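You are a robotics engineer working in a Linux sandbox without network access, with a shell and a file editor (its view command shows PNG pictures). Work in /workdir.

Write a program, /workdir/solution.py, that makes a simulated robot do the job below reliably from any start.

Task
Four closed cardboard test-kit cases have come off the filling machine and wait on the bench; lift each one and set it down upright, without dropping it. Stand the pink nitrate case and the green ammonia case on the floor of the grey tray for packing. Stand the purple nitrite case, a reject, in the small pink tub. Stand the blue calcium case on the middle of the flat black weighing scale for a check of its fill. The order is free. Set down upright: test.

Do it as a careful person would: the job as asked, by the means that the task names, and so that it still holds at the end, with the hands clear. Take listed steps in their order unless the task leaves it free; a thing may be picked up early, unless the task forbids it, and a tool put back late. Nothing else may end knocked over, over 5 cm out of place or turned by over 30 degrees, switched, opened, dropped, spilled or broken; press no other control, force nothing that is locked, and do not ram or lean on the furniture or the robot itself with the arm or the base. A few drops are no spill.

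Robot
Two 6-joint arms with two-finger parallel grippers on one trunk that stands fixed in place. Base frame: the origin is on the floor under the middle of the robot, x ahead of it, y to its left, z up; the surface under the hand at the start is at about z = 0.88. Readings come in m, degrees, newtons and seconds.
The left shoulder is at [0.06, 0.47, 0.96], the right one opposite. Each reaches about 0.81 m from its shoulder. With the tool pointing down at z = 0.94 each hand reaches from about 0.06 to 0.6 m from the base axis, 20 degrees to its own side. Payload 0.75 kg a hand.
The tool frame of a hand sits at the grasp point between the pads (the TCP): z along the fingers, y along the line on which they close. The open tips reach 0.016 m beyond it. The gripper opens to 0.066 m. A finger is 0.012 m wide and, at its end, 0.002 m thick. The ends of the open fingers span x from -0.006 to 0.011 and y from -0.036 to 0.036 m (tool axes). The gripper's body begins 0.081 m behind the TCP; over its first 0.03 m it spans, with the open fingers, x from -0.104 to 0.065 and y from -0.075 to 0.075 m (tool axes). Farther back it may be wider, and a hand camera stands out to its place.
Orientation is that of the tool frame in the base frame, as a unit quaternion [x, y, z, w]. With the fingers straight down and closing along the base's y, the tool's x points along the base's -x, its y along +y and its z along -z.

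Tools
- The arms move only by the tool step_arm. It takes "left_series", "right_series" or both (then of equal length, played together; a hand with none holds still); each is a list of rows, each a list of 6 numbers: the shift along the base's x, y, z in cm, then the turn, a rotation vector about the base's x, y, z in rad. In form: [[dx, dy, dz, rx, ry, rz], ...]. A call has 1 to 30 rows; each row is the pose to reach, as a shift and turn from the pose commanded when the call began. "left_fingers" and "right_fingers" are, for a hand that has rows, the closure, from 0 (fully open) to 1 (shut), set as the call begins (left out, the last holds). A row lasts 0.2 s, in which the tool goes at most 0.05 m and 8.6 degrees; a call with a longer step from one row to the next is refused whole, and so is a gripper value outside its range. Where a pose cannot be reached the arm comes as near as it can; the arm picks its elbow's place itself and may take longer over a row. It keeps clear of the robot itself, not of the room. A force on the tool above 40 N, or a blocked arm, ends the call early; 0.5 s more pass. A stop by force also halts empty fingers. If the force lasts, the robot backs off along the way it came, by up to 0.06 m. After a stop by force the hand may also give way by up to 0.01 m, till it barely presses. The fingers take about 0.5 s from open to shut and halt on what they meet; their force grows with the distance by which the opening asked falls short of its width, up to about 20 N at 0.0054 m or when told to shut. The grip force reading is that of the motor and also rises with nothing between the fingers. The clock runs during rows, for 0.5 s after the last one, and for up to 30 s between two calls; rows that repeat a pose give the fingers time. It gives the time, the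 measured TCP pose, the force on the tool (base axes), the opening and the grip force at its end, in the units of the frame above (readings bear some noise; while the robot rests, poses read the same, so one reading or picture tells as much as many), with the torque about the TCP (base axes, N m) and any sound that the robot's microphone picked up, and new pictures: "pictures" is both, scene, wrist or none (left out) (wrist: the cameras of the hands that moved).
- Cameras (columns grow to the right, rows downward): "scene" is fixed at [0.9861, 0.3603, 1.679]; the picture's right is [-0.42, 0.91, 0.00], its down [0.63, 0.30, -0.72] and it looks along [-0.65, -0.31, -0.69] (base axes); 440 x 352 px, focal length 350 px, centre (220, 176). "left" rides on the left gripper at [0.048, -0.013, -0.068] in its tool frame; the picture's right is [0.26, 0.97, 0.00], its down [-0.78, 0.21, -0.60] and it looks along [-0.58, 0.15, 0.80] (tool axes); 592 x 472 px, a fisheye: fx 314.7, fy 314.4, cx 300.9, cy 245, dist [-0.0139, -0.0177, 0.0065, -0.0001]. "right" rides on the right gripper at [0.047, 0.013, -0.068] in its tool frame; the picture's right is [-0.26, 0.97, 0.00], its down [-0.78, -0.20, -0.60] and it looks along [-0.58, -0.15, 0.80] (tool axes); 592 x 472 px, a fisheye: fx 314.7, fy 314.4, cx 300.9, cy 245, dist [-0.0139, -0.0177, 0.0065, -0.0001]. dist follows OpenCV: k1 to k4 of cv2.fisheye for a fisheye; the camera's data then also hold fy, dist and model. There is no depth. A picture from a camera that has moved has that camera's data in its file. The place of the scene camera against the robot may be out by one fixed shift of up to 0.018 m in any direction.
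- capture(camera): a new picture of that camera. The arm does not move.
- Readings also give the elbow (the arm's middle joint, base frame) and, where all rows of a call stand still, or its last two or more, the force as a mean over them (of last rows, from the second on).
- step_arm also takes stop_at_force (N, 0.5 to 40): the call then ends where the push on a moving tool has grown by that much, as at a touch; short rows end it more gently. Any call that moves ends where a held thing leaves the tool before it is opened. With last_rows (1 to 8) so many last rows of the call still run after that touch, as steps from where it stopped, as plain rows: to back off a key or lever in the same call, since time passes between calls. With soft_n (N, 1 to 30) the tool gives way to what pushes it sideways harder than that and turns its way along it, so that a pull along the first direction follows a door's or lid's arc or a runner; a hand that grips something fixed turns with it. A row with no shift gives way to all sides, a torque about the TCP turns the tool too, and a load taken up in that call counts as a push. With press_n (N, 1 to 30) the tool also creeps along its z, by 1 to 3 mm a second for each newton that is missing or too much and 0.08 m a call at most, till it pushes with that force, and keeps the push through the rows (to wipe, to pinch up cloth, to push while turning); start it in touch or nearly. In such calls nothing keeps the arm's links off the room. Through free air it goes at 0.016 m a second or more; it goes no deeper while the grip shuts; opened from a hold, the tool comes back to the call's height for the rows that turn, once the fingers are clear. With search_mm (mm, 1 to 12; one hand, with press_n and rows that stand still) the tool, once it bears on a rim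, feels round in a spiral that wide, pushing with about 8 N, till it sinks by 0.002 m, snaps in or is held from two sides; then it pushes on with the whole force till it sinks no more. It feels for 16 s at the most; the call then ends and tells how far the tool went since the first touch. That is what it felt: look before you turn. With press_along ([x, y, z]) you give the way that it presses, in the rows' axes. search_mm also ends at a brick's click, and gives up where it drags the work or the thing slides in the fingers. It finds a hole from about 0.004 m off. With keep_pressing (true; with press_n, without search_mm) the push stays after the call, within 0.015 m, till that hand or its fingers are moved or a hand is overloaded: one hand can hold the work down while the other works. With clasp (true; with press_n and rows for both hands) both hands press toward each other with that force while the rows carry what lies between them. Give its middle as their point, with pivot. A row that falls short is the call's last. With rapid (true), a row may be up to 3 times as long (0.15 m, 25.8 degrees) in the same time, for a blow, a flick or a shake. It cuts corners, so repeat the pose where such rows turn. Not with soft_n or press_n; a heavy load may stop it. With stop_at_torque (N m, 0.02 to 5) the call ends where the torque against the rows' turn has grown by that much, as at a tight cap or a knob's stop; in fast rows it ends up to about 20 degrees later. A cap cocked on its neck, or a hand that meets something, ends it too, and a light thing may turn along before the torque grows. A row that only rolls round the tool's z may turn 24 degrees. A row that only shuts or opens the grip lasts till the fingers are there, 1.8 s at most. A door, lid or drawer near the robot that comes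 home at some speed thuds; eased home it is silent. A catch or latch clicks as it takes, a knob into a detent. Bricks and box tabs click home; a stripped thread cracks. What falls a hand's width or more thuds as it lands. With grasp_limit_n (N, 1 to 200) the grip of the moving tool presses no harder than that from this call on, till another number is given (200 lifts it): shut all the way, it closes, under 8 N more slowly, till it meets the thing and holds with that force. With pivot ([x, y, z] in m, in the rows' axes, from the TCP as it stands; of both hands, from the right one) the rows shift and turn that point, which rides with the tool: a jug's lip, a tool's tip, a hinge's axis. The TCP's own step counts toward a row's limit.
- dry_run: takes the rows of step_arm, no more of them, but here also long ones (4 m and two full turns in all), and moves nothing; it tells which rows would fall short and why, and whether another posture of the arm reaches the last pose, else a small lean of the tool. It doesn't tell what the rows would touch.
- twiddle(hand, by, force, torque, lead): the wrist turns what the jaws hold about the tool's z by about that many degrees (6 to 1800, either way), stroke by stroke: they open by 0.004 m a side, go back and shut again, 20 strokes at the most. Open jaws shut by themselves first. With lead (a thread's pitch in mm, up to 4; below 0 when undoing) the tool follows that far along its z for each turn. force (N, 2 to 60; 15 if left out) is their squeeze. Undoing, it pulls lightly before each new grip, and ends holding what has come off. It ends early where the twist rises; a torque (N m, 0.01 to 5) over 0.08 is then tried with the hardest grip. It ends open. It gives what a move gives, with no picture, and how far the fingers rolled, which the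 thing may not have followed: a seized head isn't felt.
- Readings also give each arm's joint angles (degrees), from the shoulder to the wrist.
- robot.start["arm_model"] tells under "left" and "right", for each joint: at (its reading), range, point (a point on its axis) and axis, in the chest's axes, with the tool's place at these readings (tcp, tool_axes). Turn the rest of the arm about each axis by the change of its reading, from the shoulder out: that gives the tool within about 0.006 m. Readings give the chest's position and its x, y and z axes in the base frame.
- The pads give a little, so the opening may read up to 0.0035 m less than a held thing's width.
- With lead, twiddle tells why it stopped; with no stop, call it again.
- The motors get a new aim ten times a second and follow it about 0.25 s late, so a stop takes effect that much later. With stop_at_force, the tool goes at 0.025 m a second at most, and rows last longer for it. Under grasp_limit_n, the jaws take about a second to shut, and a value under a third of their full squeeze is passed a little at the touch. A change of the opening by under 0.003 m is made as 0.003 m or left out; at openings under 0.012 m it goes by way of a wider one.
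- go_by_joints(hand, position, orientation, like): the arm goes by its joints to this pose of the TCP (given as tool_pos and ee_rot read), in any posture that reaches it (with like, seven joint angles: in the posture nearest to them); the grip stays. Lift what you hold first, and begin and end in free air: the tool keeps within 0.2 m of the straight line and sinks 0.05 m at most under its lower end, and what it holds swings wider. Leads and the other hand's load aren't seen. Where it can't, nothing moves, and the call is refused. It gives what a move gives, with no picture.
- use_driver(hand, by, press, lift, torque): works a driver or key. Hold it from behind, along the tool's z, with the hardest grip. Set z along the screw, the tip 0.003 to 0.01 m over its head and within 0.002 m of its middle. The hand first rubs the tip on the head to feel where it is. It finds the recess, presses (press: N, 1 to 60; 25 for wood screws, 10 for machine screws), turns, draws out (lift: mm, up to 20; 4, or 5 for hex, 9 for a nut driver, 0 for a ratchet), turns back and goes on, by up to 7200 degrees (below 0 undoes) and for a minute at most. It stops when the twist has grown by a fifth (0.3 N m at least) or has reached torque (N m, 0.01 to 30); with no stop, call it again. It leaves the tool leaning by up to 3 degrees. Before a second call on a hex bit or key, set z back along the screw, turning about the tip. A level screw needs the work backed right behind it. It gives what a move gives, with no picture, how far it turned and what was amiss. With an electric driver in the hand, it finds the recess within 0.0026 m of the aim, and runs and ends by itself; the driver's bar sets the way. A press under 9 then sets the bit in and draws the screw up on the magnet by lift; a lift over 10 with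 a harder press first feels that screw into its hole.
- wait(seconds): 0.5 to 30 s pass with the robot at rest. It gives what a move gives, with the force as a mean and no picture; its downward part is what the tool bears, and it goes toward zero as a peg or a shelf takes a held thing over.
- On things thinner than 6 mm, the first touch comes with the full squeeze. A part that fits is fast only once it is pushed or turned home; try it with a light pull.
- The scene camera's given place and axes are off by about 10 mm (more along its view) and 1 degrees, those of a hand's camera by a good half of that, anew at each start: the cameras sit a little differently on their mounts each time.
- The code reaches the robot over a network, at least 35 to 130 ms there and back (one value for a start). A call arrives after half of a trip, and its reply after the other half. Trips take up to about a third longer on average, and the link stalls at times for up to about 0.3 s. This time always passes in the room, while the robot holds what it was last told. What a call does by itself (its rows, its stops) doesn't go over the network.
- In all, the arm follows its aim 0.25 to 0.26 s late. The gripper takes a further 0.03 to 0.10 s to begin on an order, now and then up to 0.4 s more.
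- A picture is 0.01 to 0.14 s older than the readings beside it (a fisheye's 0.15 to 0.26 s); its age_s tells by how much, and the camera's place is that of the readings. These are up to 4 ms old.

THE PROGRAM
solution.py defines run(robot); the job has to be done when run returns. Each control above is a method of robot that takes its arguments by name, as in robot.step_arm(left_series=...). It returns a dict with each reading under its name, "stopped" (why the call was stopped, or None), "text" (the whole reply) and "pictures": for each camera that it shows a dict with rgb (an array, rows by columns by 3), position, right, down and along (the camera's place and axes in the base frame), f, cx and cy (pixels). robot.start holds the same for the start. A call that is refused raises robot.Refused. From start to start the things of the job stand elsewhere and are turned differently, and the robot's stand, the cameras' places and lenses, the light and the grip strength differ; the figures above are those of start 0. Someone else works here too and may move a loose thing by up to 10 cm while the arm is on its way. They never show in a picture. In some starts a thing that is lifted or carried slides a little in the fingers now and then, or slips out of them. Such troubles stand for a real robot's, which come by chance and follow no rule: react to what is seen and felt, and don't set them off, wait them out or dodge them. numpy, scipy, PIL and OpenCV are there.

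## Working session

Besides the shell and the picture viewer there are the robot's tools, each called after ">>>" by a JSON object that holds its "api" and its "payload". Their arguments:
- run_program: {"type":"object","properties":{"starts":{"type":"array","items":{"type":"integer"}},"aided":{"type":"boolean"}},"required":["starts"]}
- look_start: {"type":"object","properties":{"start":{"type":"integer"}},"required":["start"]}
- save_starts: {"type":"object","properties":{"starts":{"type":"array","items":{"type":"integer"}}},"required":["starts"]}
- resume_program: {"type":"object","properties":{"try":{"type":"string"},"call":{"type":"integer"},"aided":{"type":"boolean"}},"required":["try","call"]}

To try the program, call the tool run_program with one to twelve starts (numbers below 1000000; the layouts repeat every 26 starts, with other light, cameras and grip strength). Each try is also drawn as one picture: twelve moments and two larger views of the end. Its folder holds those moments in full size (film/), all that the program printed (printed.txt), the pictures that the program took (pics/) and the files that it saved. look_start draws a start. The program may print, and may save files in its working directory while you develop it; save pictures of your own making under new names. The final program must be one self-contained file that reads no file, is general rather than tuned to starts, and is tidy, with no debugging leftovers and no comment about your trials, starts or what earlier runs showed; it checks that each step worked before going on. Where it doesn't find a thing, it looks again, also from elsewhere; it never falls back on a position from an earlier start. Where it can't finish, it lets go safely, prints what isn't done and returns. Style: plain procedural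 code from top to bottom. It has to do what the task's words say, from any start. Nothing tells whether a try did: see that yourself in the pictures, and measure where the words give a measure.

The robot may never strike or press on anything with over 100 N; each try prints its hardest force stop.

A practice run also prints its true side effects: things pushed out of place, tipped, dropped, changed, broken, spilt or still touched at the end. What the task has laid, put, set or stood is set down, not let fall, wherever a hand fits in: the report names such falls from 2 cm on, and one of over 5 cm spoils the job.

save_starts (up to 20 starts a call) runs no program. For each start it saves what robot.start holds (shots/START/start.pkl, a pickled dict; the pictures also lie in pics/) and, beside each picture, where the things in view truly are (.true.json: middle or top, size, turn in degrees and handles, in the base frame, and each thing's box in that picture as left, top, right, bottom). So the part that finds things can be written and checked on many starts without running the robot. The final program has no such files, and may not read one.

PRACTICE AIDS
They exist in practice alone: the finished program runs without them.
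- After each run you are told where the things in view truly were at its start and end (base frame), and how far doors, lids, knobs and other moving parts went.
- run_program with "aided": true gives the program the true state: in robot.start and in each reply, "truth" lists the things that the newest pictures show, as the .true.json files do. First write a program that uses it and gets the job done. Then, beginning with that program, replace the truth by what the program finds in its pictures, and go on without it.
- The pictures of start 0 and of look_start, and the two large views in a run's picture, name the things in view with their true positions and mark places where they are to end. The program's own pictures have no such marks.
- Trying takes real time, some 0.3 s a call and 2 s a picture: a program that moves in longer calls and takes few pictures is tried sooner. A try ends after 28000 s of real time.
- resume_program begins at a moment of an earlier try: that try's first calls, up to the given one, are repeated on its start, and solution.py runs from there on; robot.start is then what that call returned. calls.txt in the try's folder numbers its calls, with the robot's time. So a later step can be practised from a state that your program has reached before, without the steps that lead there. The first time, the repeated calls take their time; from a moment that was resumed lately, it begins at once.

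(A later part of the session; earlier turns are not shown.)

```bash
cd /workdir && wc -l src/*.py dev/*.py && cat src/00_head.py src/10_see.py
```

```text
  106 src/00_head.py
  333 src/10_see.py
  221 src/20_arm.py
  145 src/30_world.py
  131 src/40_plan.py
  175 src/50_act.py
   29 dev/base.py
   20 dev/cam.py
   22 dev/e1.py
    7 dev/e2.py
  107 dev/e3.py
   69 dev/fingerfit.py
   26 dev/l1.py
   24 dev/l2.py
   27 dev/l3.py
   18 dev/l4.py
   10 dev/l5.py
    9 dev/l6.py
    8 dev/l7.py
   32 dev/lib.py
   18 dev/p1.py
   30 dev/rec.py
   30 dev/show.py
   19 dev/t1.py
   26 dev/t2.py
   11 dev/t3.py
    5 dev/t4.py
   39 dev/t5.py
 1697 total
"""Stand four test-kit cases in the tray, in the tub and on the scale.

Lengths are in metres and angles in radians; places are in the base frame.
"""
from types import SimpleNamespace

import cv2
import numpy as np
from scipy.optimize import least_squares
from scipy.spatial.transform import Rotation

BENCH = 0.88
BENCH_X, BENCH_Y = (0.21, 0.82), (-0.64, 0.64)
DEG = np.pi / 180
UP = np.array([0.0, 0.0, 1.0])

CASES = ("nitrate", "ammonia", "nitrite", "calcium")
GOALS = {"nitrate": "tray", "ammonia": "tray", "nitrite": "tub", "calcium": "scale"}
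CONTAINERS = ("tray", "tub")
FLOORS = {"tray": BENCH + 0.003, "tub": BENCH + 0.003, "scale": BENCH + 0.018}
CASE_SIZE = np.array([0.085, 0.045, 0.12])

# Length, width, height, corner radius, and how far the foot is drawn in.
SHAPES = {name: (*CASE_SIZE, 0.0, 0.0) for name in CASES}
SHAPES.update(tray=(0.30, 0.20, 0.10, 0.035, 0.012), tub=(0.18, 0.14, 0.08, 0.03, 0.01),
              scale=(0.22, 0.17, 0.018, 0.012, 0.0), drill=(0.10, 0.042, 0.042, 0.0, 0.0))
DRILL_HEAD = BENCH + 0.18
DRILL_BOUNDS = (0.22, 0.085, 0.235, 0.03, 0.0)
PAN_OFFSET = 0.018

# Hue and its spread in degrees, and least strength, in the plane of log(R/G), log(B/G).
COLOURS = {"nitrate": (29, 14, 0.28), "nitrite": (64, 19, 0.22), "calcium": (120, 30, 0.24),
           "ammonia": (-124, 28, 0.28), "tub": (-5, 19, 0.27), "drill": (-55, 16, 0.68)}

# Outline of an open finger as the hand camera sees it, in the tool frame.
FINGER_OUTLINE = np.array([[0.0167, 0.049, -0.02], [0.0098, 0.033, 0.016],
                           [-0.0004, 0.033, 0.016], [-0.0196, 0.0377, -0.04]])
OPEN_WIDTH = 0.066


# ---------------------------------------------------------------- geometry

def turn(vector):
    return Rotation.from_rotvec(vector).as_matrix()


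def turn_of(matrix):
    return Rotation.from_matrix(matrix).as_rotvec()


def about_z(angle):
    c, s = np.cos(angle), np.sin(angle)
    return np.array([[c, -s, 0.0], [s, c, 0.0], [0.0, 0.0, 1.0]])


def wrap(angle, period=2 * np.pi):
    return (angle + period / 2) % period - period / 2


def length(vectors):
    return np.linalg.norm(vectors, axis=-1)


def ramp(value, low, high):
    return np.clip((value - low) / (high - low), 0, 1)


def make_thing(name, x, y, yaw, z=None):
    """A thing stands with the middle of its foot at pos and is turned by rot."""
    if z is None:
        z = DRILL_HEAD if name == "drill" else BENCH
    return SimpleNamespace(name=name, pos=np.array([x, y, z], float), rot=about_z(yaw), shape=SHAPES[name])


def yaw_of(thing):
    return np.arctan2(thing.rot[1, 0], thing.rot[0, 0])


def rim_of(shape, inset=0.0):
    """Corners of a shape's outline, counter-clockwise."""
    a, b, _, radius, _ = shape
    steps = np.linspace(0, np.pi / 2, 4) if radius else [0.0]
    corners = []
    for quarter, signs in enumerate(((1, 1), (-1, 1), (-1, -1), (1, -1))):
        centre = (np.array([a, b]) / 2 - radius - inset) * signs
        corners += [centre + radius * np.array([np.cos(t + quarter * np.pi / 2), np.sin(t + quarter * np.pi / 2)])
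                    for t in steps]
    return np.array(corners)


def beside(thing, points):
    """How far points lie outside a thing's outline (below zero within it), and how high above its foot."""
    a, b, height, radius, taper = thing.shape
    local = (points - thing.pos) @ thing.rot
    x, y = np.abs(local[..., 0]) - a / 2 + radius, np.abs(local[..., 1]) - b / 2 + radius
    side = np.hypot(np.maximum(x, 0), np.maximum(y, 0)) + np.minimum(np.maximum(x, y), 0) - radius
    return side + taper * ramp(local[..., 2], height, 0), local[..., 2]


def distance_to(thing, points):
    """Distance of points from a thing, or from a container's wall; below zero inside."""
    side, level = beside(thing, points)
    if thing.name in CONTAINERS:
        side = np.abs(side + 0.002) - 0.002
    over = level - thing.shape[2]
    return np.hypot(np.maximum(side, 0), np.maximum(over, 0)) + np.minimum(np.maximum(side, over), 0)
# ---------------------------------------------------------------- pictures

def to_pixels(picture, points):
    """Pixels of points that are given in the camera's own axes."""
    x, y, z = np.moveaxis(points, -1, 0)
    if "dist" in picture:
        radius = np.hypot(x, y) + 1e-12
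        angle = np.arctan2(radius, z)
        scale = angle * np.polyval([*picture["dist"][::-1], 1], np.minimum(angle, 1.3) ** 2) / radius
    else:
        scale = 1 / np.maximum(z, 1e-3)
    return np.stack([picture["cx"] + picture["f"] * scale * x,
                     picture["cy"] + picture.get("fy", picture["f"]) * scale * y], -1)


def project(view, points):
    return to_pixels(view.picture, (points - view.pos) @ view.rot)


def sample(image, pixels):
    """Values of an image at pixels; zero outside it."""
    grid = pixels.reshape(-1, pixels.shape[-2], 2).astype(np.float32)
    values = cv2.remap(image, grid[..., 0], grid[..., 1], cv2.INTER_LINEAR)
    return values.reshape(pixels.shape[:-1] + image.shape[2:])


def camera_axes(picture):
    u, _, v = np.linalg.svd(np.array([picture["right"], picture["down"], picture["along"]]).T)
    return u @ v


def colour_maps(rgb, usable):
    """How much each pixel looks like each thing, balanced on the colour of the wood."""
    smooth = cv2.GaussianBlur(rgb.astype(np.float32), (0, 0), 0.8) + 6
    a, b = np.log(smooth[..., 0] / smooth[..., 1]), np.log(smooth[..., 2] / smooth[..., 1])
    light = smooth.mean(2)
    wood = (usable > 0) & (light > 110) & (np.abs(a - 0.22) < 0.16) & (np.abs(b + 0.42) < 0.18)
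    if wood.sum() > 2000:
        wood_a, wood_b, wood_light = np.median(a[wood]), np.median(b[wood]), np.median(light[wood])
    else:
        wood_a, wood_b, wood_light = 0.24, -0.38, 160.0
    a, b, light = a - (wood_a - 0.13), b - (wood_b + 0.27), light / wood_light
    strength, hue = np.hypot(a, b), np.arctan2(b, a) / DEG
    maps = {name: ramp(strength, 0.75 * least, 1.25 * least) * ramp(np.abs(wrap(hue - middle, 360)), spread + 4, spread - 4)
            for name, (middle, spread, least) in COLOURS.items()}
    coloured = np.minimum(sum(maps.values()), 1)
    warmth = 0.43 * a - 0.9 * b
    plain = ramp(warmth, 0.23, 0.15) * (1 - coloured)
    maps["wood"] = (1 - coloured - plain) * ramp(light, 0.2, 0.35)
    maps["white"] = plain * ramp(light, 1.0, 1.2)
    maps["tray"] = plain * ramp(light, 0.2, 0.35) - maps["white"] * 0.5
    maps["scale"] = (1 - coloured) * np.maximum(ramp(light, 0.5, 0.35), 0.3 * plain)
    maps["shade"] = np.sqrt(smooth / wood_light)
    return {name: image.astype(np.float32) for name, image in maps.items()}


def finger_points(width=OPEN_WIDTH):
    """Points along the outlines of both fingers, the outline's direction there, and the finger's side."""
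    points, ways, sides = [], [], []
    corners = FINGER_OUTLINE - [0, (OPEN_WIDTH - width) / 2, 0]
    for side in (-1, 1):
        for start, end, count in zip(corners, corners[1:], (14, 4, 14)):
            points.append(np.linspace(start, end, count + 2)[1:-1] * [1, side, 1])
            ways += [(end - start) * [1, side, 1] / length(end - start)] * count
            sides += [side] * count
    return np.vstack(points), np.array(ways), np.array(sides)


def fit_mount(pictures, mount):
    """Where the camera truly sits on the hand, from the open fingers in several of its pictures."""
    red = np.percentile([picture["rgb"][..., 0] for picture in pictures], 75, axis=0)
    red = cv2.GaussianBlur(red.astype(np.float32), (0, 0), 1.0)
    points, ways, sides = finger_points()

    def outline(shift, twist):
        rot = turn(twist) @ mount.rot
        pixels = to_pixels(pictures[0], (points - mount.pos - shift) @ rot)
        along = to_pixels(pictures[0], (points + 1e-4 * ways - mount.pos - shift) @ rot) - pixels
        return pixels, along[..., ::-1] * [-1, 1] * (sides / length(along))[..., None]

    shifts = np.stack(np.meshgrid(np.arange(-15, 16, 1.5), np.arange(-12, 13, 1.5), np.arange(-18, 19, 3.0)), -1).reshape(-1, 3) / 1000
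    pixels, normals = outline(shifts[:, None], np.zeros(3))
    contrast = np.clip(sample(red, pixels + 5 * normals) - sample(red, pixels - 5 * normals), -30, 70)
    error = np.r_[shifts[(contrast @ np.where(points[:, 2] > 0.015, 3, 1)).argmax()], 0, 0, 0]
    for reach in (10, 5, 3):
        pixels, normals = outline(error[:3], error[3:])
        strip = pixels[:, None] + np.arange(-reach, reach + 0.1, 0.25)[:, None] * normals[:, None]
        rise = sample(red, strip + normals[:, None]) - sample(red, strip - normals[:, None])
        target, weight = strip[np.arange(len(strip)), rise.argmax(1)], ramp(rise.max(1), 0, 15)
        error = least_squares(lambda e: np.r_[weight * ((outline(e[:3], e[3:])[0] - target) * normals).sum(1), e[:3] / 0.003, e[3:] / 0.005],
                              error, loss="soft_l1", x_scale=1e-3).x
    return SimpleNamespace(pos=mount.pos + error[:3], rot=turn(error[3:]) @ mount.rot)


def usable_pixels(picture, mount=None, width=OPEN_WIDTH):
    """The part of a picture that shows the room: not the border, the lens's rim or the fingers."""
    rows, columns = picture["rgb"].shape[:2]
    usable = np.zeros((rows, columns), np.uint8)
    usable[2:-2, 2:-2] = 1
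    if mount is not None:
        v, u = np.indices(usable.shape)
        usable[np.hypot(u - picture["cx"], v - picture["cy"]) > 318] = 0
        corners = np.vstack([[0.04, 0.066, -0.056], [0.028, 0.060, -0.038], FINGER_OUTLINE,
                             [-0.034, 0.039, -0.055], [-0.03, 0.035, -0.085], [0.04, 0.07, -0.085]])
        corners = corners - [0, (OPEN_WIDTH - width) / 2, 0]
        outline = np.linspace(corners, np.roll(corners, -1, 0), 8, axis=1).reshape(-1, 3)
        for side in (-1, 1):
            pixels = to_pixels(picture, (outline * [1, side, 1] - mount.pos) @ mount.rot).astype(np.int32)
            cv2.fillPoly(usable, [pixels], 0)
            cv2.polylines(usable, [pixels], True, 0, 7)
    return usable.astype(np.float32)


def make_view(picture, usable, lever=(0.0, 0.0, 0.0)):
    """A picture ready for measuring; lever is the point, in the camera's axes, about which its pose errs."""
    return SimpleNamespace(picture=picture, usable=usable, lever=np.array(lever), maps=colour_maps(picture["rgb"], usable))


def aim(view, pos, rot, doubt):
    """Set a view's expected pose; doubt is its uncertainty in metres and radians."""
    view.pos, view.rot, view.doubt, view.expected = pos, rot, doubt, (pos + rot @ view.lever, rot)


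def likeness(view, name):
    return view.maps[name] + 0.8 * view.maps["white"] if name in CASES else view.maps[name]


# ---------------------------------------------------------------- finding things

def silhouette(view, thing):
    """A mask of the pixels that a thing covers."""
    mask = np.zeros(view.usable.shape, np.uint8)
    pixels = project(view, edges_of(thing, view)[0])
    cv2.fillConvexPoly(mask, cv2.convexHull(np.clip(pixels, -2000, 2000).astype(np.int32)), 1)
    return mask


def evidence_for(view, name, distance):
    """Per pixel, how much it looks like the thing, and how much it speaks for (+) or against (-) it being there."""
    member = view.maps[name]
    if name in CASES:
        apart = cv2.distanceTransform(np.uint8(member < 0.7), cv2.DIST_L2, 3) * distance / view.picture["f"]
        member = member + 0.8 * view.maps["white"] * ramp(apart, 0.02, 0.012)
    return member * view.usable, (1.3 * member - 0.3 - 0.7 * view.maps["wood"]) * view.usable


def search(views, name, centre, span, z=None, screens=(), cell=0.004):
    """The upright pose within span of centre whose silhouettes best cover the thing's colour and no more.

    A box's silhouette is its top plus the sides that face the camera, so the evidence is laid out on
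    level slices through the box, and box filters sum it for all places at once.
    """
    margin = max(0.016, 2 * cell)
    a, b, height, _, taper = SHAPES[name]
    half = np.array([a - taper, b - taper]) / 2
    foot = make_thing(name, 0, 0, 0, z).pos[2]
    count = int((span + length(half) + 2 * margin) / cell)
    ticks = np.arange(-count, count + 1) * cell
    grid = np.stack(np.meshgrid(ticks, ticks, indexing="ij"), -1)
    layers = []
    for view in views:
        distance = length(view.pos - [*centre, foot + height / 2])
        member, evidence = evidence_for(view, name, distance)
        image = np.dstack([evidence + member, -member])
        for screen in screens:
            image[silhouette(view, screen) > 0] = 0
        image = cv2.GaussianBlur(image, (0, 0), 0.4 * cell * view.picture["f"] / distance)
        slices = []
        for level in foot + height * np.array([1.0, 0.9, 0.7, 0.5, 0.3, 0.1]):
            points = np.dstack([grid + centre, np.full(grid.shape[:2], level)])
            slices.append(sample(image, project(view, points)) * distance / np.maximum(length(points - view.pos), 0.05)[..., None] ** 3)
        layers.append((view, np.float32(np.dstack([slices[0] * max(view.pos[2] - foot - height, 0) * cell, np.mean(slices[1:], 0) * height]))))
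    best, found = -np.inf, None
    for yaw in np.arange(0, 180, 1500 * cell) * DEG:
        axes = about_z(yaw)[:2, :2]
        places = grid @ axes.T
        lookup = np.float32(places[..., ::-1] / cell + count)
        score = np.zeros(grid.shape[:2], np.float32)
        for view, layer in layers:
            layer = cv2.split(sample(layer, lookup))
            eye = np.float32((view.pos[:2] - centre) @ axes - grid)
            for top, walls, grow in ((layer[0], layer[2], 0.0), (layer[1], layer[3], margin)):
                steps = np.round((half + grow) / cell - 0.5).astype(int)
                score += cv2.boxFilter(top, -1, tuple(2 * steps[::-1] + 1), normalize=False)
                for axis, size in enumerate(((2 * steps[1] + 1, 1), (1, 2 * steps[0] + 1))):
                    line = cv2.boxFilter(walls, -1, size, normalize=False)
                    for side in (-1, 1):
                        score += np.maximum(side * eye[..., axis] - float(half[axis] + grow), 0) * np.roll(line, -side * steps[axis], axis)
        x, y = np.moveaxis(places + centre, -1, 0)
        on_bench = (x > BENCH_X[0] + half[1] * (2.0 if name == "scale" else 0.5)) & (x < BENCH_X[1]) & (y > BENCH_Y[0]) & (y < BENCH_Y[1])
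        score[~on_bench | (length(grid) > span)] = -np.inf
        peak = np.unravel_index(score.argmax(), score.shape)
        if found is None or score[peak] > best:
            best, found = score[peak], make_thing(name, x[peak], y[peak], yaw, foot)
    return found


def edges_of(thing, view):
    """Points on the edges that the camera sees, their direction, and whether each is on the silhouette."""
    height, taper = thing.shape[2], thing.shape[4]
    top, foot = rim_of(thing.shape), rim_of(thing.shape, taper)
    top, foot = np.c_[top, np.full(len(top), height)], np.c_[foot, np.zeros(len(foot))]
    next_top, next_foot = np.roll(top, -1, 0), np.roll(foot, -1, 0)
    eye = (view.pos - thing.pos) @ thing.rot
    seen = (np.cross(next_foot - foot, top - foot) * (eye - foot)).sum(1) > 0
    top_seen = eye[2] > height
    lines = []
    for i, (face, before) in enumerate(zip(seen, np.roll(seen, 1))):
        if face:
            lines += [(foot[i], next_foot[i], True), (next_top[i], top[i], not top_seen)]
        elif top_seen:
            lines.append((top[i], next_top[i], True))
        if face != before:
            lines.append((top[i], foot[i], True) if face else (foot[i], top[i], True))
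        elif face and thing.name in CASES:
            lines.append((foot[i], top[i], False))
    points, ways, outer = [], [], []
    for start, end, on_silhouette in lines:
        spacing = max(0.003, 7 * length((start + end) / 2 - eye) / view.picture["f"])
        count = max(1, round(length(end - start) / spacing))
        points.append(start + (end - start) * (np.arange(count)[:, None] + 0.5) / count)
        ways += [(end - start) / length(end - start)] * count
        outer += [on_silhouette] * count
    return np.vstack(points) @ thing.rot.T + thing.pos, np.array(ways) @ thing.rot.T, np.array(outer)


def hidden(view, points, others):
    """Which points lie behind other things, or behind the wall of a container that they are in."""
    way = view.pos - points
    sight = points[:, None] + way[:, None] * np.minimum(np.linspace(0.004, 0.3, 28) / length(way)[:, None], 1)[..., None]
    covered = np.zeros(len(points), bool)
    for other in others:
        side, level = beside(other, sight)
        covered |= (np.diff(side < 0.002, axis=1) & (level[:, :-1] < other.shape[2]) & (level[:, 1:] > 0)).any(1)
    return covered


def find_edges(view, thing, others, reach):
    """Look across each expected edge, up to reach pixels, for where it shows in the picture."""
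    points, ways, outer = edges_of(thing, view)
    pixels = project(view, points)
    along = project(view, points + 1e-4 * ways) - pixels
    normals = np.c_[-along[:, 1], along[:, 0]] / (length(along)[:, None] + 1e-12)
    keep = sample(view.usable, pixels[:, None] + normals[:, None] * np.array([-4, 0, 4])[:, None]).min(1) > 0.9
    keep &= ~hidden(view, points, others) & (outer | (reach <= 4))
    if not keep.any():
        return None
    points, pixels, normals, outer = points[keep], pixels[keep], normals[keep], outer[keep]
    offsets = np.arange(-reach - 4, reach + 4.1, 0.5)
    strip = pixels[:, None] + offsets[:, None] * normals[:, None]
    member, shade, usable = (sample(image, strip) for image in (likeness(view, thing.name), view.maps["shade"], view.usable))
    total = np.cumsum(member, 1)
    leaving = (2 * total[:, 8:-8] - total[:, :-16] - total[:, 16:]) / 8
    step = length(shade[:, 10:-6] - shade[:, 6:-10])
    quality = np.where(outer[:, None], np.maximum(leaving, -0.3), 0) + np.minimum(step, 0.6) * (2.0 if reach <= 4 else 0.7)
    quality *= (usable[:, :-16] > 0.9) & (usable[:, 16:] > 0.9)
    offsets = offsets[8:-8]
    pick = (quality * (1 - 0.3 * (offsets / reach) ** 2)).argmax(1)
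    weight = ramp(quality[np.arange(len(pick)), pick], 0.08, 0.5)
    return SimpleNamespace(local=(points - thing.pos) @ thing.rot, target=pixels + offsets[pick, None] * normals,
                           normals=normals, weight=weight, offset=offsets[pick], outer=outer)


def motions_over(*ranges):
    """All combinations of values for three shifts and three turns."""
    return np.stack(np.meshgrid(*ranges), -1).reshape(-1, 6)


def register(view, things, motions, screens=(), gap=8):
    """Move a camera by whichever of these motions best puts the things' colours inside their outlines."""
    pivot = view.pos + view.rot @ view.lever
    turns = turn(motions[:, 3:])
    score = np.zeros(len(motions))
    for thing in things:
        points, ways, outer = edges_of(thing, view)
        keep = outer & ~hidden(view, points, [t for t in (*things, *screens) if t is not thing])
        if keep.any():
            pixels, further = (project(view, (at[keep] - pivot - motions[:, None, :3]) @ turns + pivot)
                               for at in (points, points + 1e-4 * ways))
            normals = (further - pixels)[..., ::-1] * [-1, 1] / (length(further - pixels)[..., None] + 1e-12)
            image = cv2.GaussianBlur(np.dstack([likeness(view, thing.name), view.usable]), (0, 0), gap / 3)
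            inside, outside = sample(image, pixels - gap * normals), sample(image, pixels + gap * normals)
            score += ((inside[..., 0] - outside[..., 0]) * inside[..., 1] * outside[..., 1]).sum(1)
    best = score.argmax()
    view.rot = turns[best] @ view.rot
    view.pos = pivot + motions[best, :3] - view.rot @ view.lever


def refine(views, things, loose, reaches, screens=()):
    """Shift the cameras, and the loose things, till the things' edges lie on those in the pictures.

    loose gives, by a thing's name, how far it may shift and turn (six numbers).
    """
    items = [*views, *things]
    doubts = np.array([np.repeat(v.doubt, 6 // len(v.doubt)) for v in views] + [loose.get(t.name, [0] * 6) for t in things]) + 1e-6
    priors = [v.expected for v in views] + [(t.pos, t.rot) for t in things]
    levers = [v.lever for v in views] + [np.zeros(3)] * len(things)
    for reach in reaches:
        found = []
        for i, view in enumerate(views):
            for j, thing in enumerate(things, len(views)):
                others = [t for t in (*things, *screens) if t is not thing]
                edges = find_edges(view, thing, others, reach if "dist" in view.picture else max(3, reach // 3))
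                if edges:
                    found.append((i, j, edges))
        for tolerance in (0.5 * reach, 0.3 * reach, 0.2 * reach + 0.3):
            pivots = [item.pos + item.rot @ lever for item, lever in zip(items, levers)]
            drift = np.array([[*(pivot - pos), *turn_of(item.rot @ rot.T)] for item, pivot, (pos, rot) in zip(items, pivots, priors)])
            matrix, vector = np.diag(doubts.ravel() ** -2), -(drift / doubts ** 2).ravel()
            for i, j, edges in found:
                view, thing = items[i], items[j]
                points = edges.local @ thing.rot.T + thing.pos
                pixels = project(view, points)
                miss = ((edges.target - pixels) * edges.normals).sum(1)
                slope = ((project(view, points + 1e-5 * np.eye(3)[:, None]) - pixels) * edges.normals).sum(2).T / 1e-5
                rows = np.c_[-slope, -np.cross(points - pivots[i], slope), slope, np.cross(points - thing.pos, slope)]
                weight = edges.weight / (1 + (miss / tolerance) ** 2) ** 2 / (1.5 + 0.35 * reach) ** 2
                index = np.r_[6 * i:6 * i + 6, 6 * j:6 * j + 6]
                matrix[np.ix_(index, index)] += rows.T @ (rows * weight[:, None])
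                vector[index] += rows.T @ (miss * weight)
            for item, pivot, lever, change in zip(items, pivots, levers, np.linalg.solve(matrix, vector).reshape(-1, 6)):
                item.rot = turn(change[3:]) @ item.rot
                item.pos = pivot + change[:3] - item.rot @ lever


def agreement(view, thing, others=()):
    """The share of a thing's visible edge points that show where they should, and how many there are."""
    edges = find_edges(view, thing, [t for t in others if t.name != thing.name], 4)
    if not edges:
        return 0.0, 0
    return float(np.mean(edges.weight * (np.abs(edges.offset) <= 2))), len(edges.weight)
```

```bash
cd /workdir && cat src/20_arm.py src/30_world.py
```

```text
# ---------------------------------------------------------------- the arms
#
# A place of the hand is [x, y, z, heading, lean]: the middle between the pads, the
# direction in which the fingers lean away from straight down, and by how much.

PAD = np.array([0.0045, 0.0, 0.008])
TRAVEL_HEIGHT = 1.17
CARRY_HEIGHT = 1.13
GRIP_FORCE = 200


def make_arm(side, start):
    model = start["arm_model"][side]
    joints = np.array(model["point"])
    arm = SimpleNamespace(side=side, sign=1 if side == "left" else -1, shoulder=joints[1] + start["chest position"],
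                          upper=length(joints[3] - joints[1]), fore=length(joints[5] - joints[3]),
                          hand=length(model["tcp"] - joints[5]), offsets=np.zeros(9), sightings=[])
    read_arm(arm, start)
    picture = start["pictures"][side]
    arm.mount = SimpleNamespace(pos=(picture["position"] - arm.pos) @ arm.rot, rot=arm.rot.T @ camera_axes(picture))
    return arm


def read_arm(arm, reply):
    arm.pos = np.array(reply[arm.side + "_tool_pos"], float)
    arm.rot = Rotation.from_quat(reply[arm.side + "_ee_rot"]).as_matrix()
    arm.width = reply[arm.side + "_width"]
    arm.force = np.array(reply[arm.side + "_wrist_force"], float)


def posture(arm, pos, rot):
    """The elbow-up posture for tool poses: joint places and axes, and the margin left to the arm's limits."""
    tool = rot[..., 2]
    wrist = pos - arm.hand * tool
    span = wrist - arm.shoulder
    stretch, out = length(span), length(span[..., :2])
    ahead = span * [1, 1, 0] / out[..., None]
    raised = np.arctan2(span[..., 2], out) + np.arccos(np.clip(
        (arm.upper ** 2 + stretch ** 2 - arm.fore ** 2) / (2 * arm.upper * stretch), -1, 1))
    elbow = arm.shoulder + arm.upper * (np.cos(raised)[..., None] * ahead + np.sin(raised)[..., None] * UP)
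    forearm = (wrist - elbow) / length(wrist - elbow)[..., None]
    across = np.cross(UP, ahead)
    hinge = np.cross(forearm, tool)
    hinge /= length(hinge)[..., None] + 1e-9
    bend, twist, roll = (np.arccos(np.clip((u * v).sum(-1), -1, 1)) / DEG
                         for u, v in ((forearm, tool), (hinge, across), (hinge, rot[..., 1])))
    margin = np.minimum.reduce([arm.upper + arm.fore - 0.004 - stretch, out - 0.07, stretch - 0.16,
                                (raised / DEG - 11) / 300, (bend - 14) / 1000, (122 - bend) / 1000,
                                (140 - twist) / 1000, (155 - roll) / 1000])
    axes = np.stack([np.broadcast_to(UP, tool.shape), across, across, forearm, hinge, tool], -1)
    return SimpleNamespace(elbow=elbow, wrist=wrist, axes=axes, margin=margin)


def leverage(arm, pos, rot):
    """How the hand shifts and turns against its reading for offsets of the six joints and of the shoulder's place."""
    pose = posture(arm, pos, rot)
    levers = np.stack([pos - point for point in (arm.shoulder, arm.shoulder, pose.elbow, pose.wrist, pose.wrist, pose.wrist)], -1)
    matrix = np.zeros(pos.shape[:-1] + (6, 9))
    matrix[..., :3, :6], matrix[..., :3, 6:], matrix[..., 3:, :6] = np.cross(pose.axes, levers, axis=-2), np.eye(3), pose.axes
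    return matrix


def moved_by(error, pos, rot):
    return pos + error[..., :3], turn(error[..., 3:].reshape(-1, 3)).reshape(rot.shape) @ rot


def corrected(arm, pos, rot):
    """Where the hand truly is at this reading."""
    return moved_by(leverage(arm, pos, rot) @ arm.offsets, pos, rot)


def seen_pose(view):
    """Where a hand is by the fitted pose of its camera."""
    rot = view.rot @ view.arm.mount.rot.T
    return view.pos - rot @ view.arm.mount.pos, rot


def learn_offsets(arm, views):
    """Fit the arm's offsets to the poses that its camera's pictures have shown."""
    noise = np.repeat([0.003, 0.5 * DEG], 3)
    for view in views:
        (pos, rot), (read_pos, read_rot) = seen_pose(view), view.reading
        arm.sightings.append((leverage(arm, read_pos, read_rot) / noise[:, None], np.r_[pos - read_pos, turn_of(rot @ read_rot.T)] / noise))
    matrices, errors = map(np.array, zip(*arm.sightings))
    prior = np.diag(1 / np.r_[np.array([1.2, 0.7, 0.7, 3, 2, 3]) * DEG, [0.004] * 3])
    weights = np.ones(len(errors))
    for _ in range(4):
        arm.offsets = np.linalg.lstsq(np.vstack([*(matrices * weights[:, None, None]), prior]),
                                      np.r_[(errors * weights[:, None]).ravel(), np.zeros(9)], rcond=None)[0]
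        weights = 1 / np.hypot(1, length(matrices @ arm.offsets - errors) / 3)


def true_pose(places):
    heading, lean = places[..., 3], places[..., 4]
    side = np.stack([-np.sin(heading), np.cos(heading), 0 * heading], -1)
    tool = np.stack([np.sin(lean) * np.cos(heading), np.sin(lean) * np.sin(heading), -np.cos(lean)], -1)
    rot = np.stack([np.cross(side, tool), side, tool], -1)
    return places[..., :3] - rot @ PAD, rot


def reading_for(arm, places):
    """What the arm reads when its hand truly is at these places."""
    true = reading = true_pose(places)
    for _ in range(2):
        reading = moved_by(-leverage(arm, *reading) @ arm.offsets, *true)
    return reading


def hand_pose(arm):
    return corrected(arm, arm.pos, arm.rot)


def place_from(pos, rot):
    heading = np.arctan2(-rot[0, 1], rot[1, 1])
    return np.r_[pos + rot @ PAD, heading, np.arctan2(rot[:2, 2] @ about_z(heading)[:2, 0], -rot[2, 2])]


def place_of(arm):
    return place_from(*hand_pose(arm))


def bearing(arm, points):
    return np.arctan2(points[..., 1] - arm.shoulder[1], points[..., 0] - arm.shoulder[0])


def ease(arm, places):
    return posture(arm, *reading_for(arm, places)).margin


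def raised_to(arm, places, height, lowest):
    """The places at that height, or as near under it as the arm reaches, down to lowest."""
    tries = np.repeat(places[..., None, :], 16, -2)
    tries[..., 2] = np.linspace(np.maximum(height, lowest), lowest, 16, axis=-1)
    fits = ease(arm, tries) > 0.003
    fits[..., -1] = True
    return np.take_along_axis(tries, fits.argmax(-1)[..., None, None], -2)[..., 0, :]


def route(arm, start, end, height):
    """Places from start up to that height, round the shoulder, and down to end."""
    ends = np.array([start, end])
    angle = bearing(arm, ends)
    polar = np.c_[length(ends[:, :2] - arm.shoulder[:2]), angle, ends[:, 2], wrap(ends[:, 3] - angle), ends[:, 4]]
    radius, angle, z, swing, lean = np.linspace(polar[0], polar[1], 14).T
    over = np.c_[arm.shoulder[0] + radius * np.cos(angle), arm.shoulder[1] + radius * np.sin(angle), z, angle + swing, lean]
    over = raised_to(arm, over, np.maximum(z, height), np.minimum(z, ends[:, 2].min()))
    over[[0, -1], 2] = np.maximum(over[[0, -1], 2], ends[:, 2])
    ends[:, 3] = over[[0, -1], 3]
    return np.vstack([np.linspace(ends[0], over[0], 5)[:-1], over, np.linspace(over[-1], ends[1], 5)[1:]])


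def timed(places, speed):
    """Places a row apart along a path, from its start, setting off and ending gently; speed is in metres a row."""
    places = np.array(places)
    places[:, 3] = np.unwrap(places[:, 3])
    steps = np.diff(places, axis=0)
    cost = np.r_[0, np.cumsum(np.maximum(length(steps[:, :3]), 0.4 * length(steps[:, 3:])) + 1e-9)] / speed
    count = int(np.ceil(cost[-1] + 2))
    pace = np.minimum(np.minimum(np.arange(count) + 1, count - np.arange(count)) / 3, 1)
    marks = np.r_[0, np.cumsum(pace)] / pace.sum() * cost[-1]
    return np.stack([np.interp(marks, cost, column) for column in places.T], -1)


def step(cell, **orders):
    reply = cell.robot.step_arm(**orders)
    for arm in cell.arms:
        read_arm(arm, reply)
    return reply


def follow(cell, paths, speed=0.03):
    """Move hands along paths of places, given as pairs of arm and path. False if a call was cut short."""
    timings = [timed(path, speed) for _, path in paths]
    total = max(map(len, timings)) - 1
    for first in range(0, total, 29):
        count = min(29, total - first)
        orders = {}
        for (arm, _), places in zip(paths, timings):
            pos, rot = reading_for(arm, places[np.minimum(first + np.arange(count + 1), len(places) - 1)])
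            rows = np.c_[100 * (pos - arm.pos), turn_of(rot @ arm.rot.T)]
            rows = rows[1:] - rows[0] * ramp(np.arange(1, count + 1), min(count, 6), 0)[:, None]
            orders[arm.side + "_series"] = within_limits(np.vstack([rows, rows[-1]]))
        reply = step(cell, **orders)
        if reply["stopped"] or any("out of reach" in key for key in reply):
            return False
    return True


def within_limits(rows):
    """The rows, held back wherever one would step farther than a row may."""
    kept = [np.zeros(6)]
    for row in rows:
        shift, twist = row[:3] - kept[-1][:3], turn_of(turn(row[3:]) @ turn(kept[-1][3:]).T)
        share = 1 / max(1, length(shift) / 4.5, length(twist) / (8 * DEG))
        kept.append(np.r_[kept[-1][:3] + share * shift, turn_of(turn(share * twist) @ turn(kept[-1][3:]))])
    return np.array(kept[1:]).tolist()


def nudge(cell, arm, shift, twist=(0.0, 0.0, 0.0)):
    """A short, slow move by a shift and a turn; False if it was cut short."""
    count = min(int(max(length(shift) / 0.008, length(twist) / (3 * DEG))) + 1, 29)
    rows = np.outer(np.minimum(np.arange(1, count + 2) / count, 1), np.r_[100 * shift, twist])
    return not step(cell, **{arm.side + "_series": within_limits(rows)})["stopped"]


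def settle(cell, arm, place, within=0.002):
    """Make up for the soft joints' lag till the hand is at the place; gives the distance that is left."""
    pos, rot = reading_for(arm, place)
    for _ in range(3):
        shift, twist = pos - arm.pos, turn_of(rot @ arm.rot.T)
        if length(shift) < within and length(twist) < within / 0.1 or not nudge(cell, arm, shift, twist):
            break
    return length(pos - arm.pos)


def set_fingers(cell, arm, closure):
    step(cell, **{arm.side + "_series": [[0.0] * 6] * 4, arm.side + "_fingers": closure}, grasp_limit_n=GRIP_FORCE)


def go(cell, arm, place, height=TRAVEL_HEIGHT, speed=0.03):
    return follow(cell, [(arm, route(arm, place_of(arm), place, height))], speed)
# ---------------------------------------------------------------- keeping track of the bench

UPRIGHT = (0.03, 0.03, 0, 0, 0, 0.5)


def shot_of(arm, picture):
    return SimpleNamespace(arm=arm, picture=picture, reading=(arm.pos, arm.rot), width=arm.width)


def expect(view, doubt):
    """Aim a hand camera's view by the arm's reading and the offsets learnt so far."""
    pos, rot = corrected(view.arm, *view.reading)
    aim(view, pos + rot @ view.arm.mount.pos, rot @ view.arm.mount.rot, doubt)


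def hand_view(shot, doubt=(0.005, 1.0 * DEG)):
    mount = shot.arm.mount
    view = make_view(shot.picture, usable_pixels(shot.picture, mount, shot.width), -mount.pos @ mount.rot)
    view.arm, view.reading = shot.arm, shot.reading
    expect(view, doubt)
    return view


def scene_view(cell, picture):
    """The fixed camera's view, without the parts that the arms cover."""
    usable = usable_pixels(picture)
    for arm in cell.arms:
        pos, rot = hand_pose(arm)
        pose = posture(arm, pos, rot)
        balls = [(pos + rot @ point, radius) for point, radius in (
            ((0, 0, -0.01), 0.05), ((0, 0, -0.08), 0.09), ((-0.07, 0, -0.13), 0.06))]
        balls += [(point, 0.055) for point in np.vstack([np.linspace(arm.shoulder, pose.elbow, 7), np.linspace(pose.elbow, pose.wrist, 8)])]
        for point, radius in balls:
            local = (point - cell.scene.pos) @ cell.scene.rot
            if local[2] > 0.1:
                u, v = to_pixels(picture, local)
                cv2.circle(usable, (int(u), int(v)), int(picture["f"] * radius / local[2]), 0, -1)
    view = make_view(picture, usable)
    aim(view, cell.scene.pos, cell.scene.rot, cell.scene.doubt)
    return view


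def well_seen(view, things):
    """Whether enough edges agree with the picture to trust the view's fitted pose."""
    return sum(share * count for share, count in (agreement(view, thing, things) for thing in things)) > 45


def screens_for(name, things):
    """The tray's shaded walls are as dark as the scale, so they are left out when looking for that."""
    return [things["tray"]] if name == "scale" else []


def map_bench(cell, scene, shots):
    """Find all things, the scene camera's true pose and the arms' offsets from the first pictures."""
    hands = [hand_view(shot, (0.003, 3 * DEG)) for shot in shots]
    views = [scene, *hands]
    middle = np.array([np.mean(BENCH_X), np.mean(BENCH_Y)])
    things = {}
    for name in (*CASES, *FLOORS):
        things[name] = search(views, name, middle, 0.68, screens=screens_for(name, things), cell=0.012)
    for reaches, doubt in (((36, 24, 14), 1.5), ((30, 24, 14, 8, 4), 1.0), ((14, 8, 4, 4), 1.0)):
        if reaches[0] > 20:
            for name, thing in things.items():
                things[name] = search(views, name, thing.pos[:2], 0.04, screens=screens_for(name, things))
        fitted = list(things.values())
        refine(views, fitted, dict.fromkeys(things, UPRIGHT), reaches)
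        for arm in cell.arms:
            arm.sightings = []
            own = [view for view in hands if view.arm is arm]
            learn_offsets(arm, [view for view in own if well_seen(view, fitted)] or own)
        for view in hands:
            expect(view, (0.003, doubt * DEG))
    things["drill"] = search(views, "drill", search(views, "drill", middle, 0.68, cell=0.012).pos[:2], 0.04)
    cell.scene = SimpleNamespace(pos=scene.pos, rot=scene.rot, doubt=(0.001, 0.1 * DEG))
    cell.things = things
    return views


def look(cell, arms, pictures="both"):
    """Views from these hands as they stand, followed by the scene camera's."""
    reply = step(cell, **{arm.side + "_series": [[0.0] * 6] for arm in arms}, pictures=pictures)
    views = [hand_view(shot_of(arm, reply["pictures"][arm.side])) for arm in arms]
    return views + [scene_view(cell, reply["pictures"]["scene"])] if pictures == "both" else views


def pinned(view):
    copy = SimpleNamespace(**vars(view))
    aim(copy, view.pos, view.rot, (0, 0))
    return copy


def support(views, thing, others):
    """How many of a thing's edge points show where they should, and how many ought to."""
    shares, counts = np.array([agreement(view, thing, others) for view in views]).T
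    return shares @ counts, counts.sum()


def review(cell, views, held=None):
    """Bring the map up to date with new views; gives the names of the things that have been moved."""
    things = cell.things
    names = [name for name in things if name not in ("drill", held)]
    screens = [thing for name, thing in things.items() if name not in names]
    slack = dict.fromkeys(names, (0.002, 0.002, 0, 0, 0, 2 * DEG))
    shifts = np.arange(-0.012, 0.013, 0.003)
    for view in views:
        if hasattr(view, "arm"):
            register(view, [things[name] for name in names], motions_over(shifts, shifts, shifts, [0], [0], [0]), screens)
    refine(views, [things[name] for name in names], slack, (14, 8, 4), screens)
    fixed, moved = [pinned(view) for view in views], []
    for name in names:
        old, others = things[name], [thing for thing in things.values() if thing.name != name]
        shown, due = support(views, old, others)
        if due < 10 or shown > 0.55 * due:
            continue
        new = search(views, name, old.pos[:2], 0.13, old.pos[2], screens_for(name, things), 0.006)
        refine(fixed, [new], {name: UPRIGHT}, (24, 14, 8, 4), others)
        new_shown, new_due = support(views, new, others)
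        print("   review", name, round(shown), due, "->", round(new_shown), new_due, np.round(new.pos - old.pos, 3))  # DEV
        if new_shown > max(1.3 * shown, 0.5 * new_due, 10):
            things[name] = new
            if length(new.pos - old.pos) > 0.01 or abs(wrap(yaw_of(new) - yaw_of(old), np.pi)) > 8 * DEG:
                moved.append(name)
    refine(views, [things[name] for name in names], slack, (8, 4), screens)
    return moved


def measure_grip(view, name, grip):
    """How the case sits between the fingers, and whether the picture bears that out."""
    case = make_thing(name, 0, 0, 0, 0.0)
    pos, rot = true_pose(place_at(np.zeros(4), grip))
    view, mount = pinned(view), view.arm.mount
    aim(view, pos + rot @ mount.pos, rot @ mount.rot, (0.01, 0.004, 0.01, 2 * DEG, 10 * DEG, 2 * DEG))
    shifts = np.arange(-0.018, 0.019, 0.002)
    register(view, [case], motions_over(shifts, [-0.002, 0, 0.002], shifts, [0], np.arange(-15, 16, 3) * DEG, [0]), gap=12)
    refine([view], [case], {}, (24, 14, 8, 4))
    x, y, z, heading, lean = place_from(*seen_pose(view))
    share, count = agreement(view, case)
    print("   grip", np.round([lean / DEG, 1000 * (CASE_SIZE[2] - z), 1000 * x, 1000 * y, heading / DEG], 1), round(share, 2), count)  # DEV
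    return np.array([lean, CASE_SIZE[2] - z, x]), share > 0.45 and count >= 12


def held_case(arm, name, grip):
    """Where a case is that this hand holds with that grip."""
    (pos, rot), (local_pos, local_rot) = hand_pose(arm), true_pose(place_at(np.zeros(4), grip))
    return SimpleNamespace(name=name, pos=pos - rot @ local_rot.T @ local_pos, rot=rot @ local_rot.T, shape=SHAPES[name])
```

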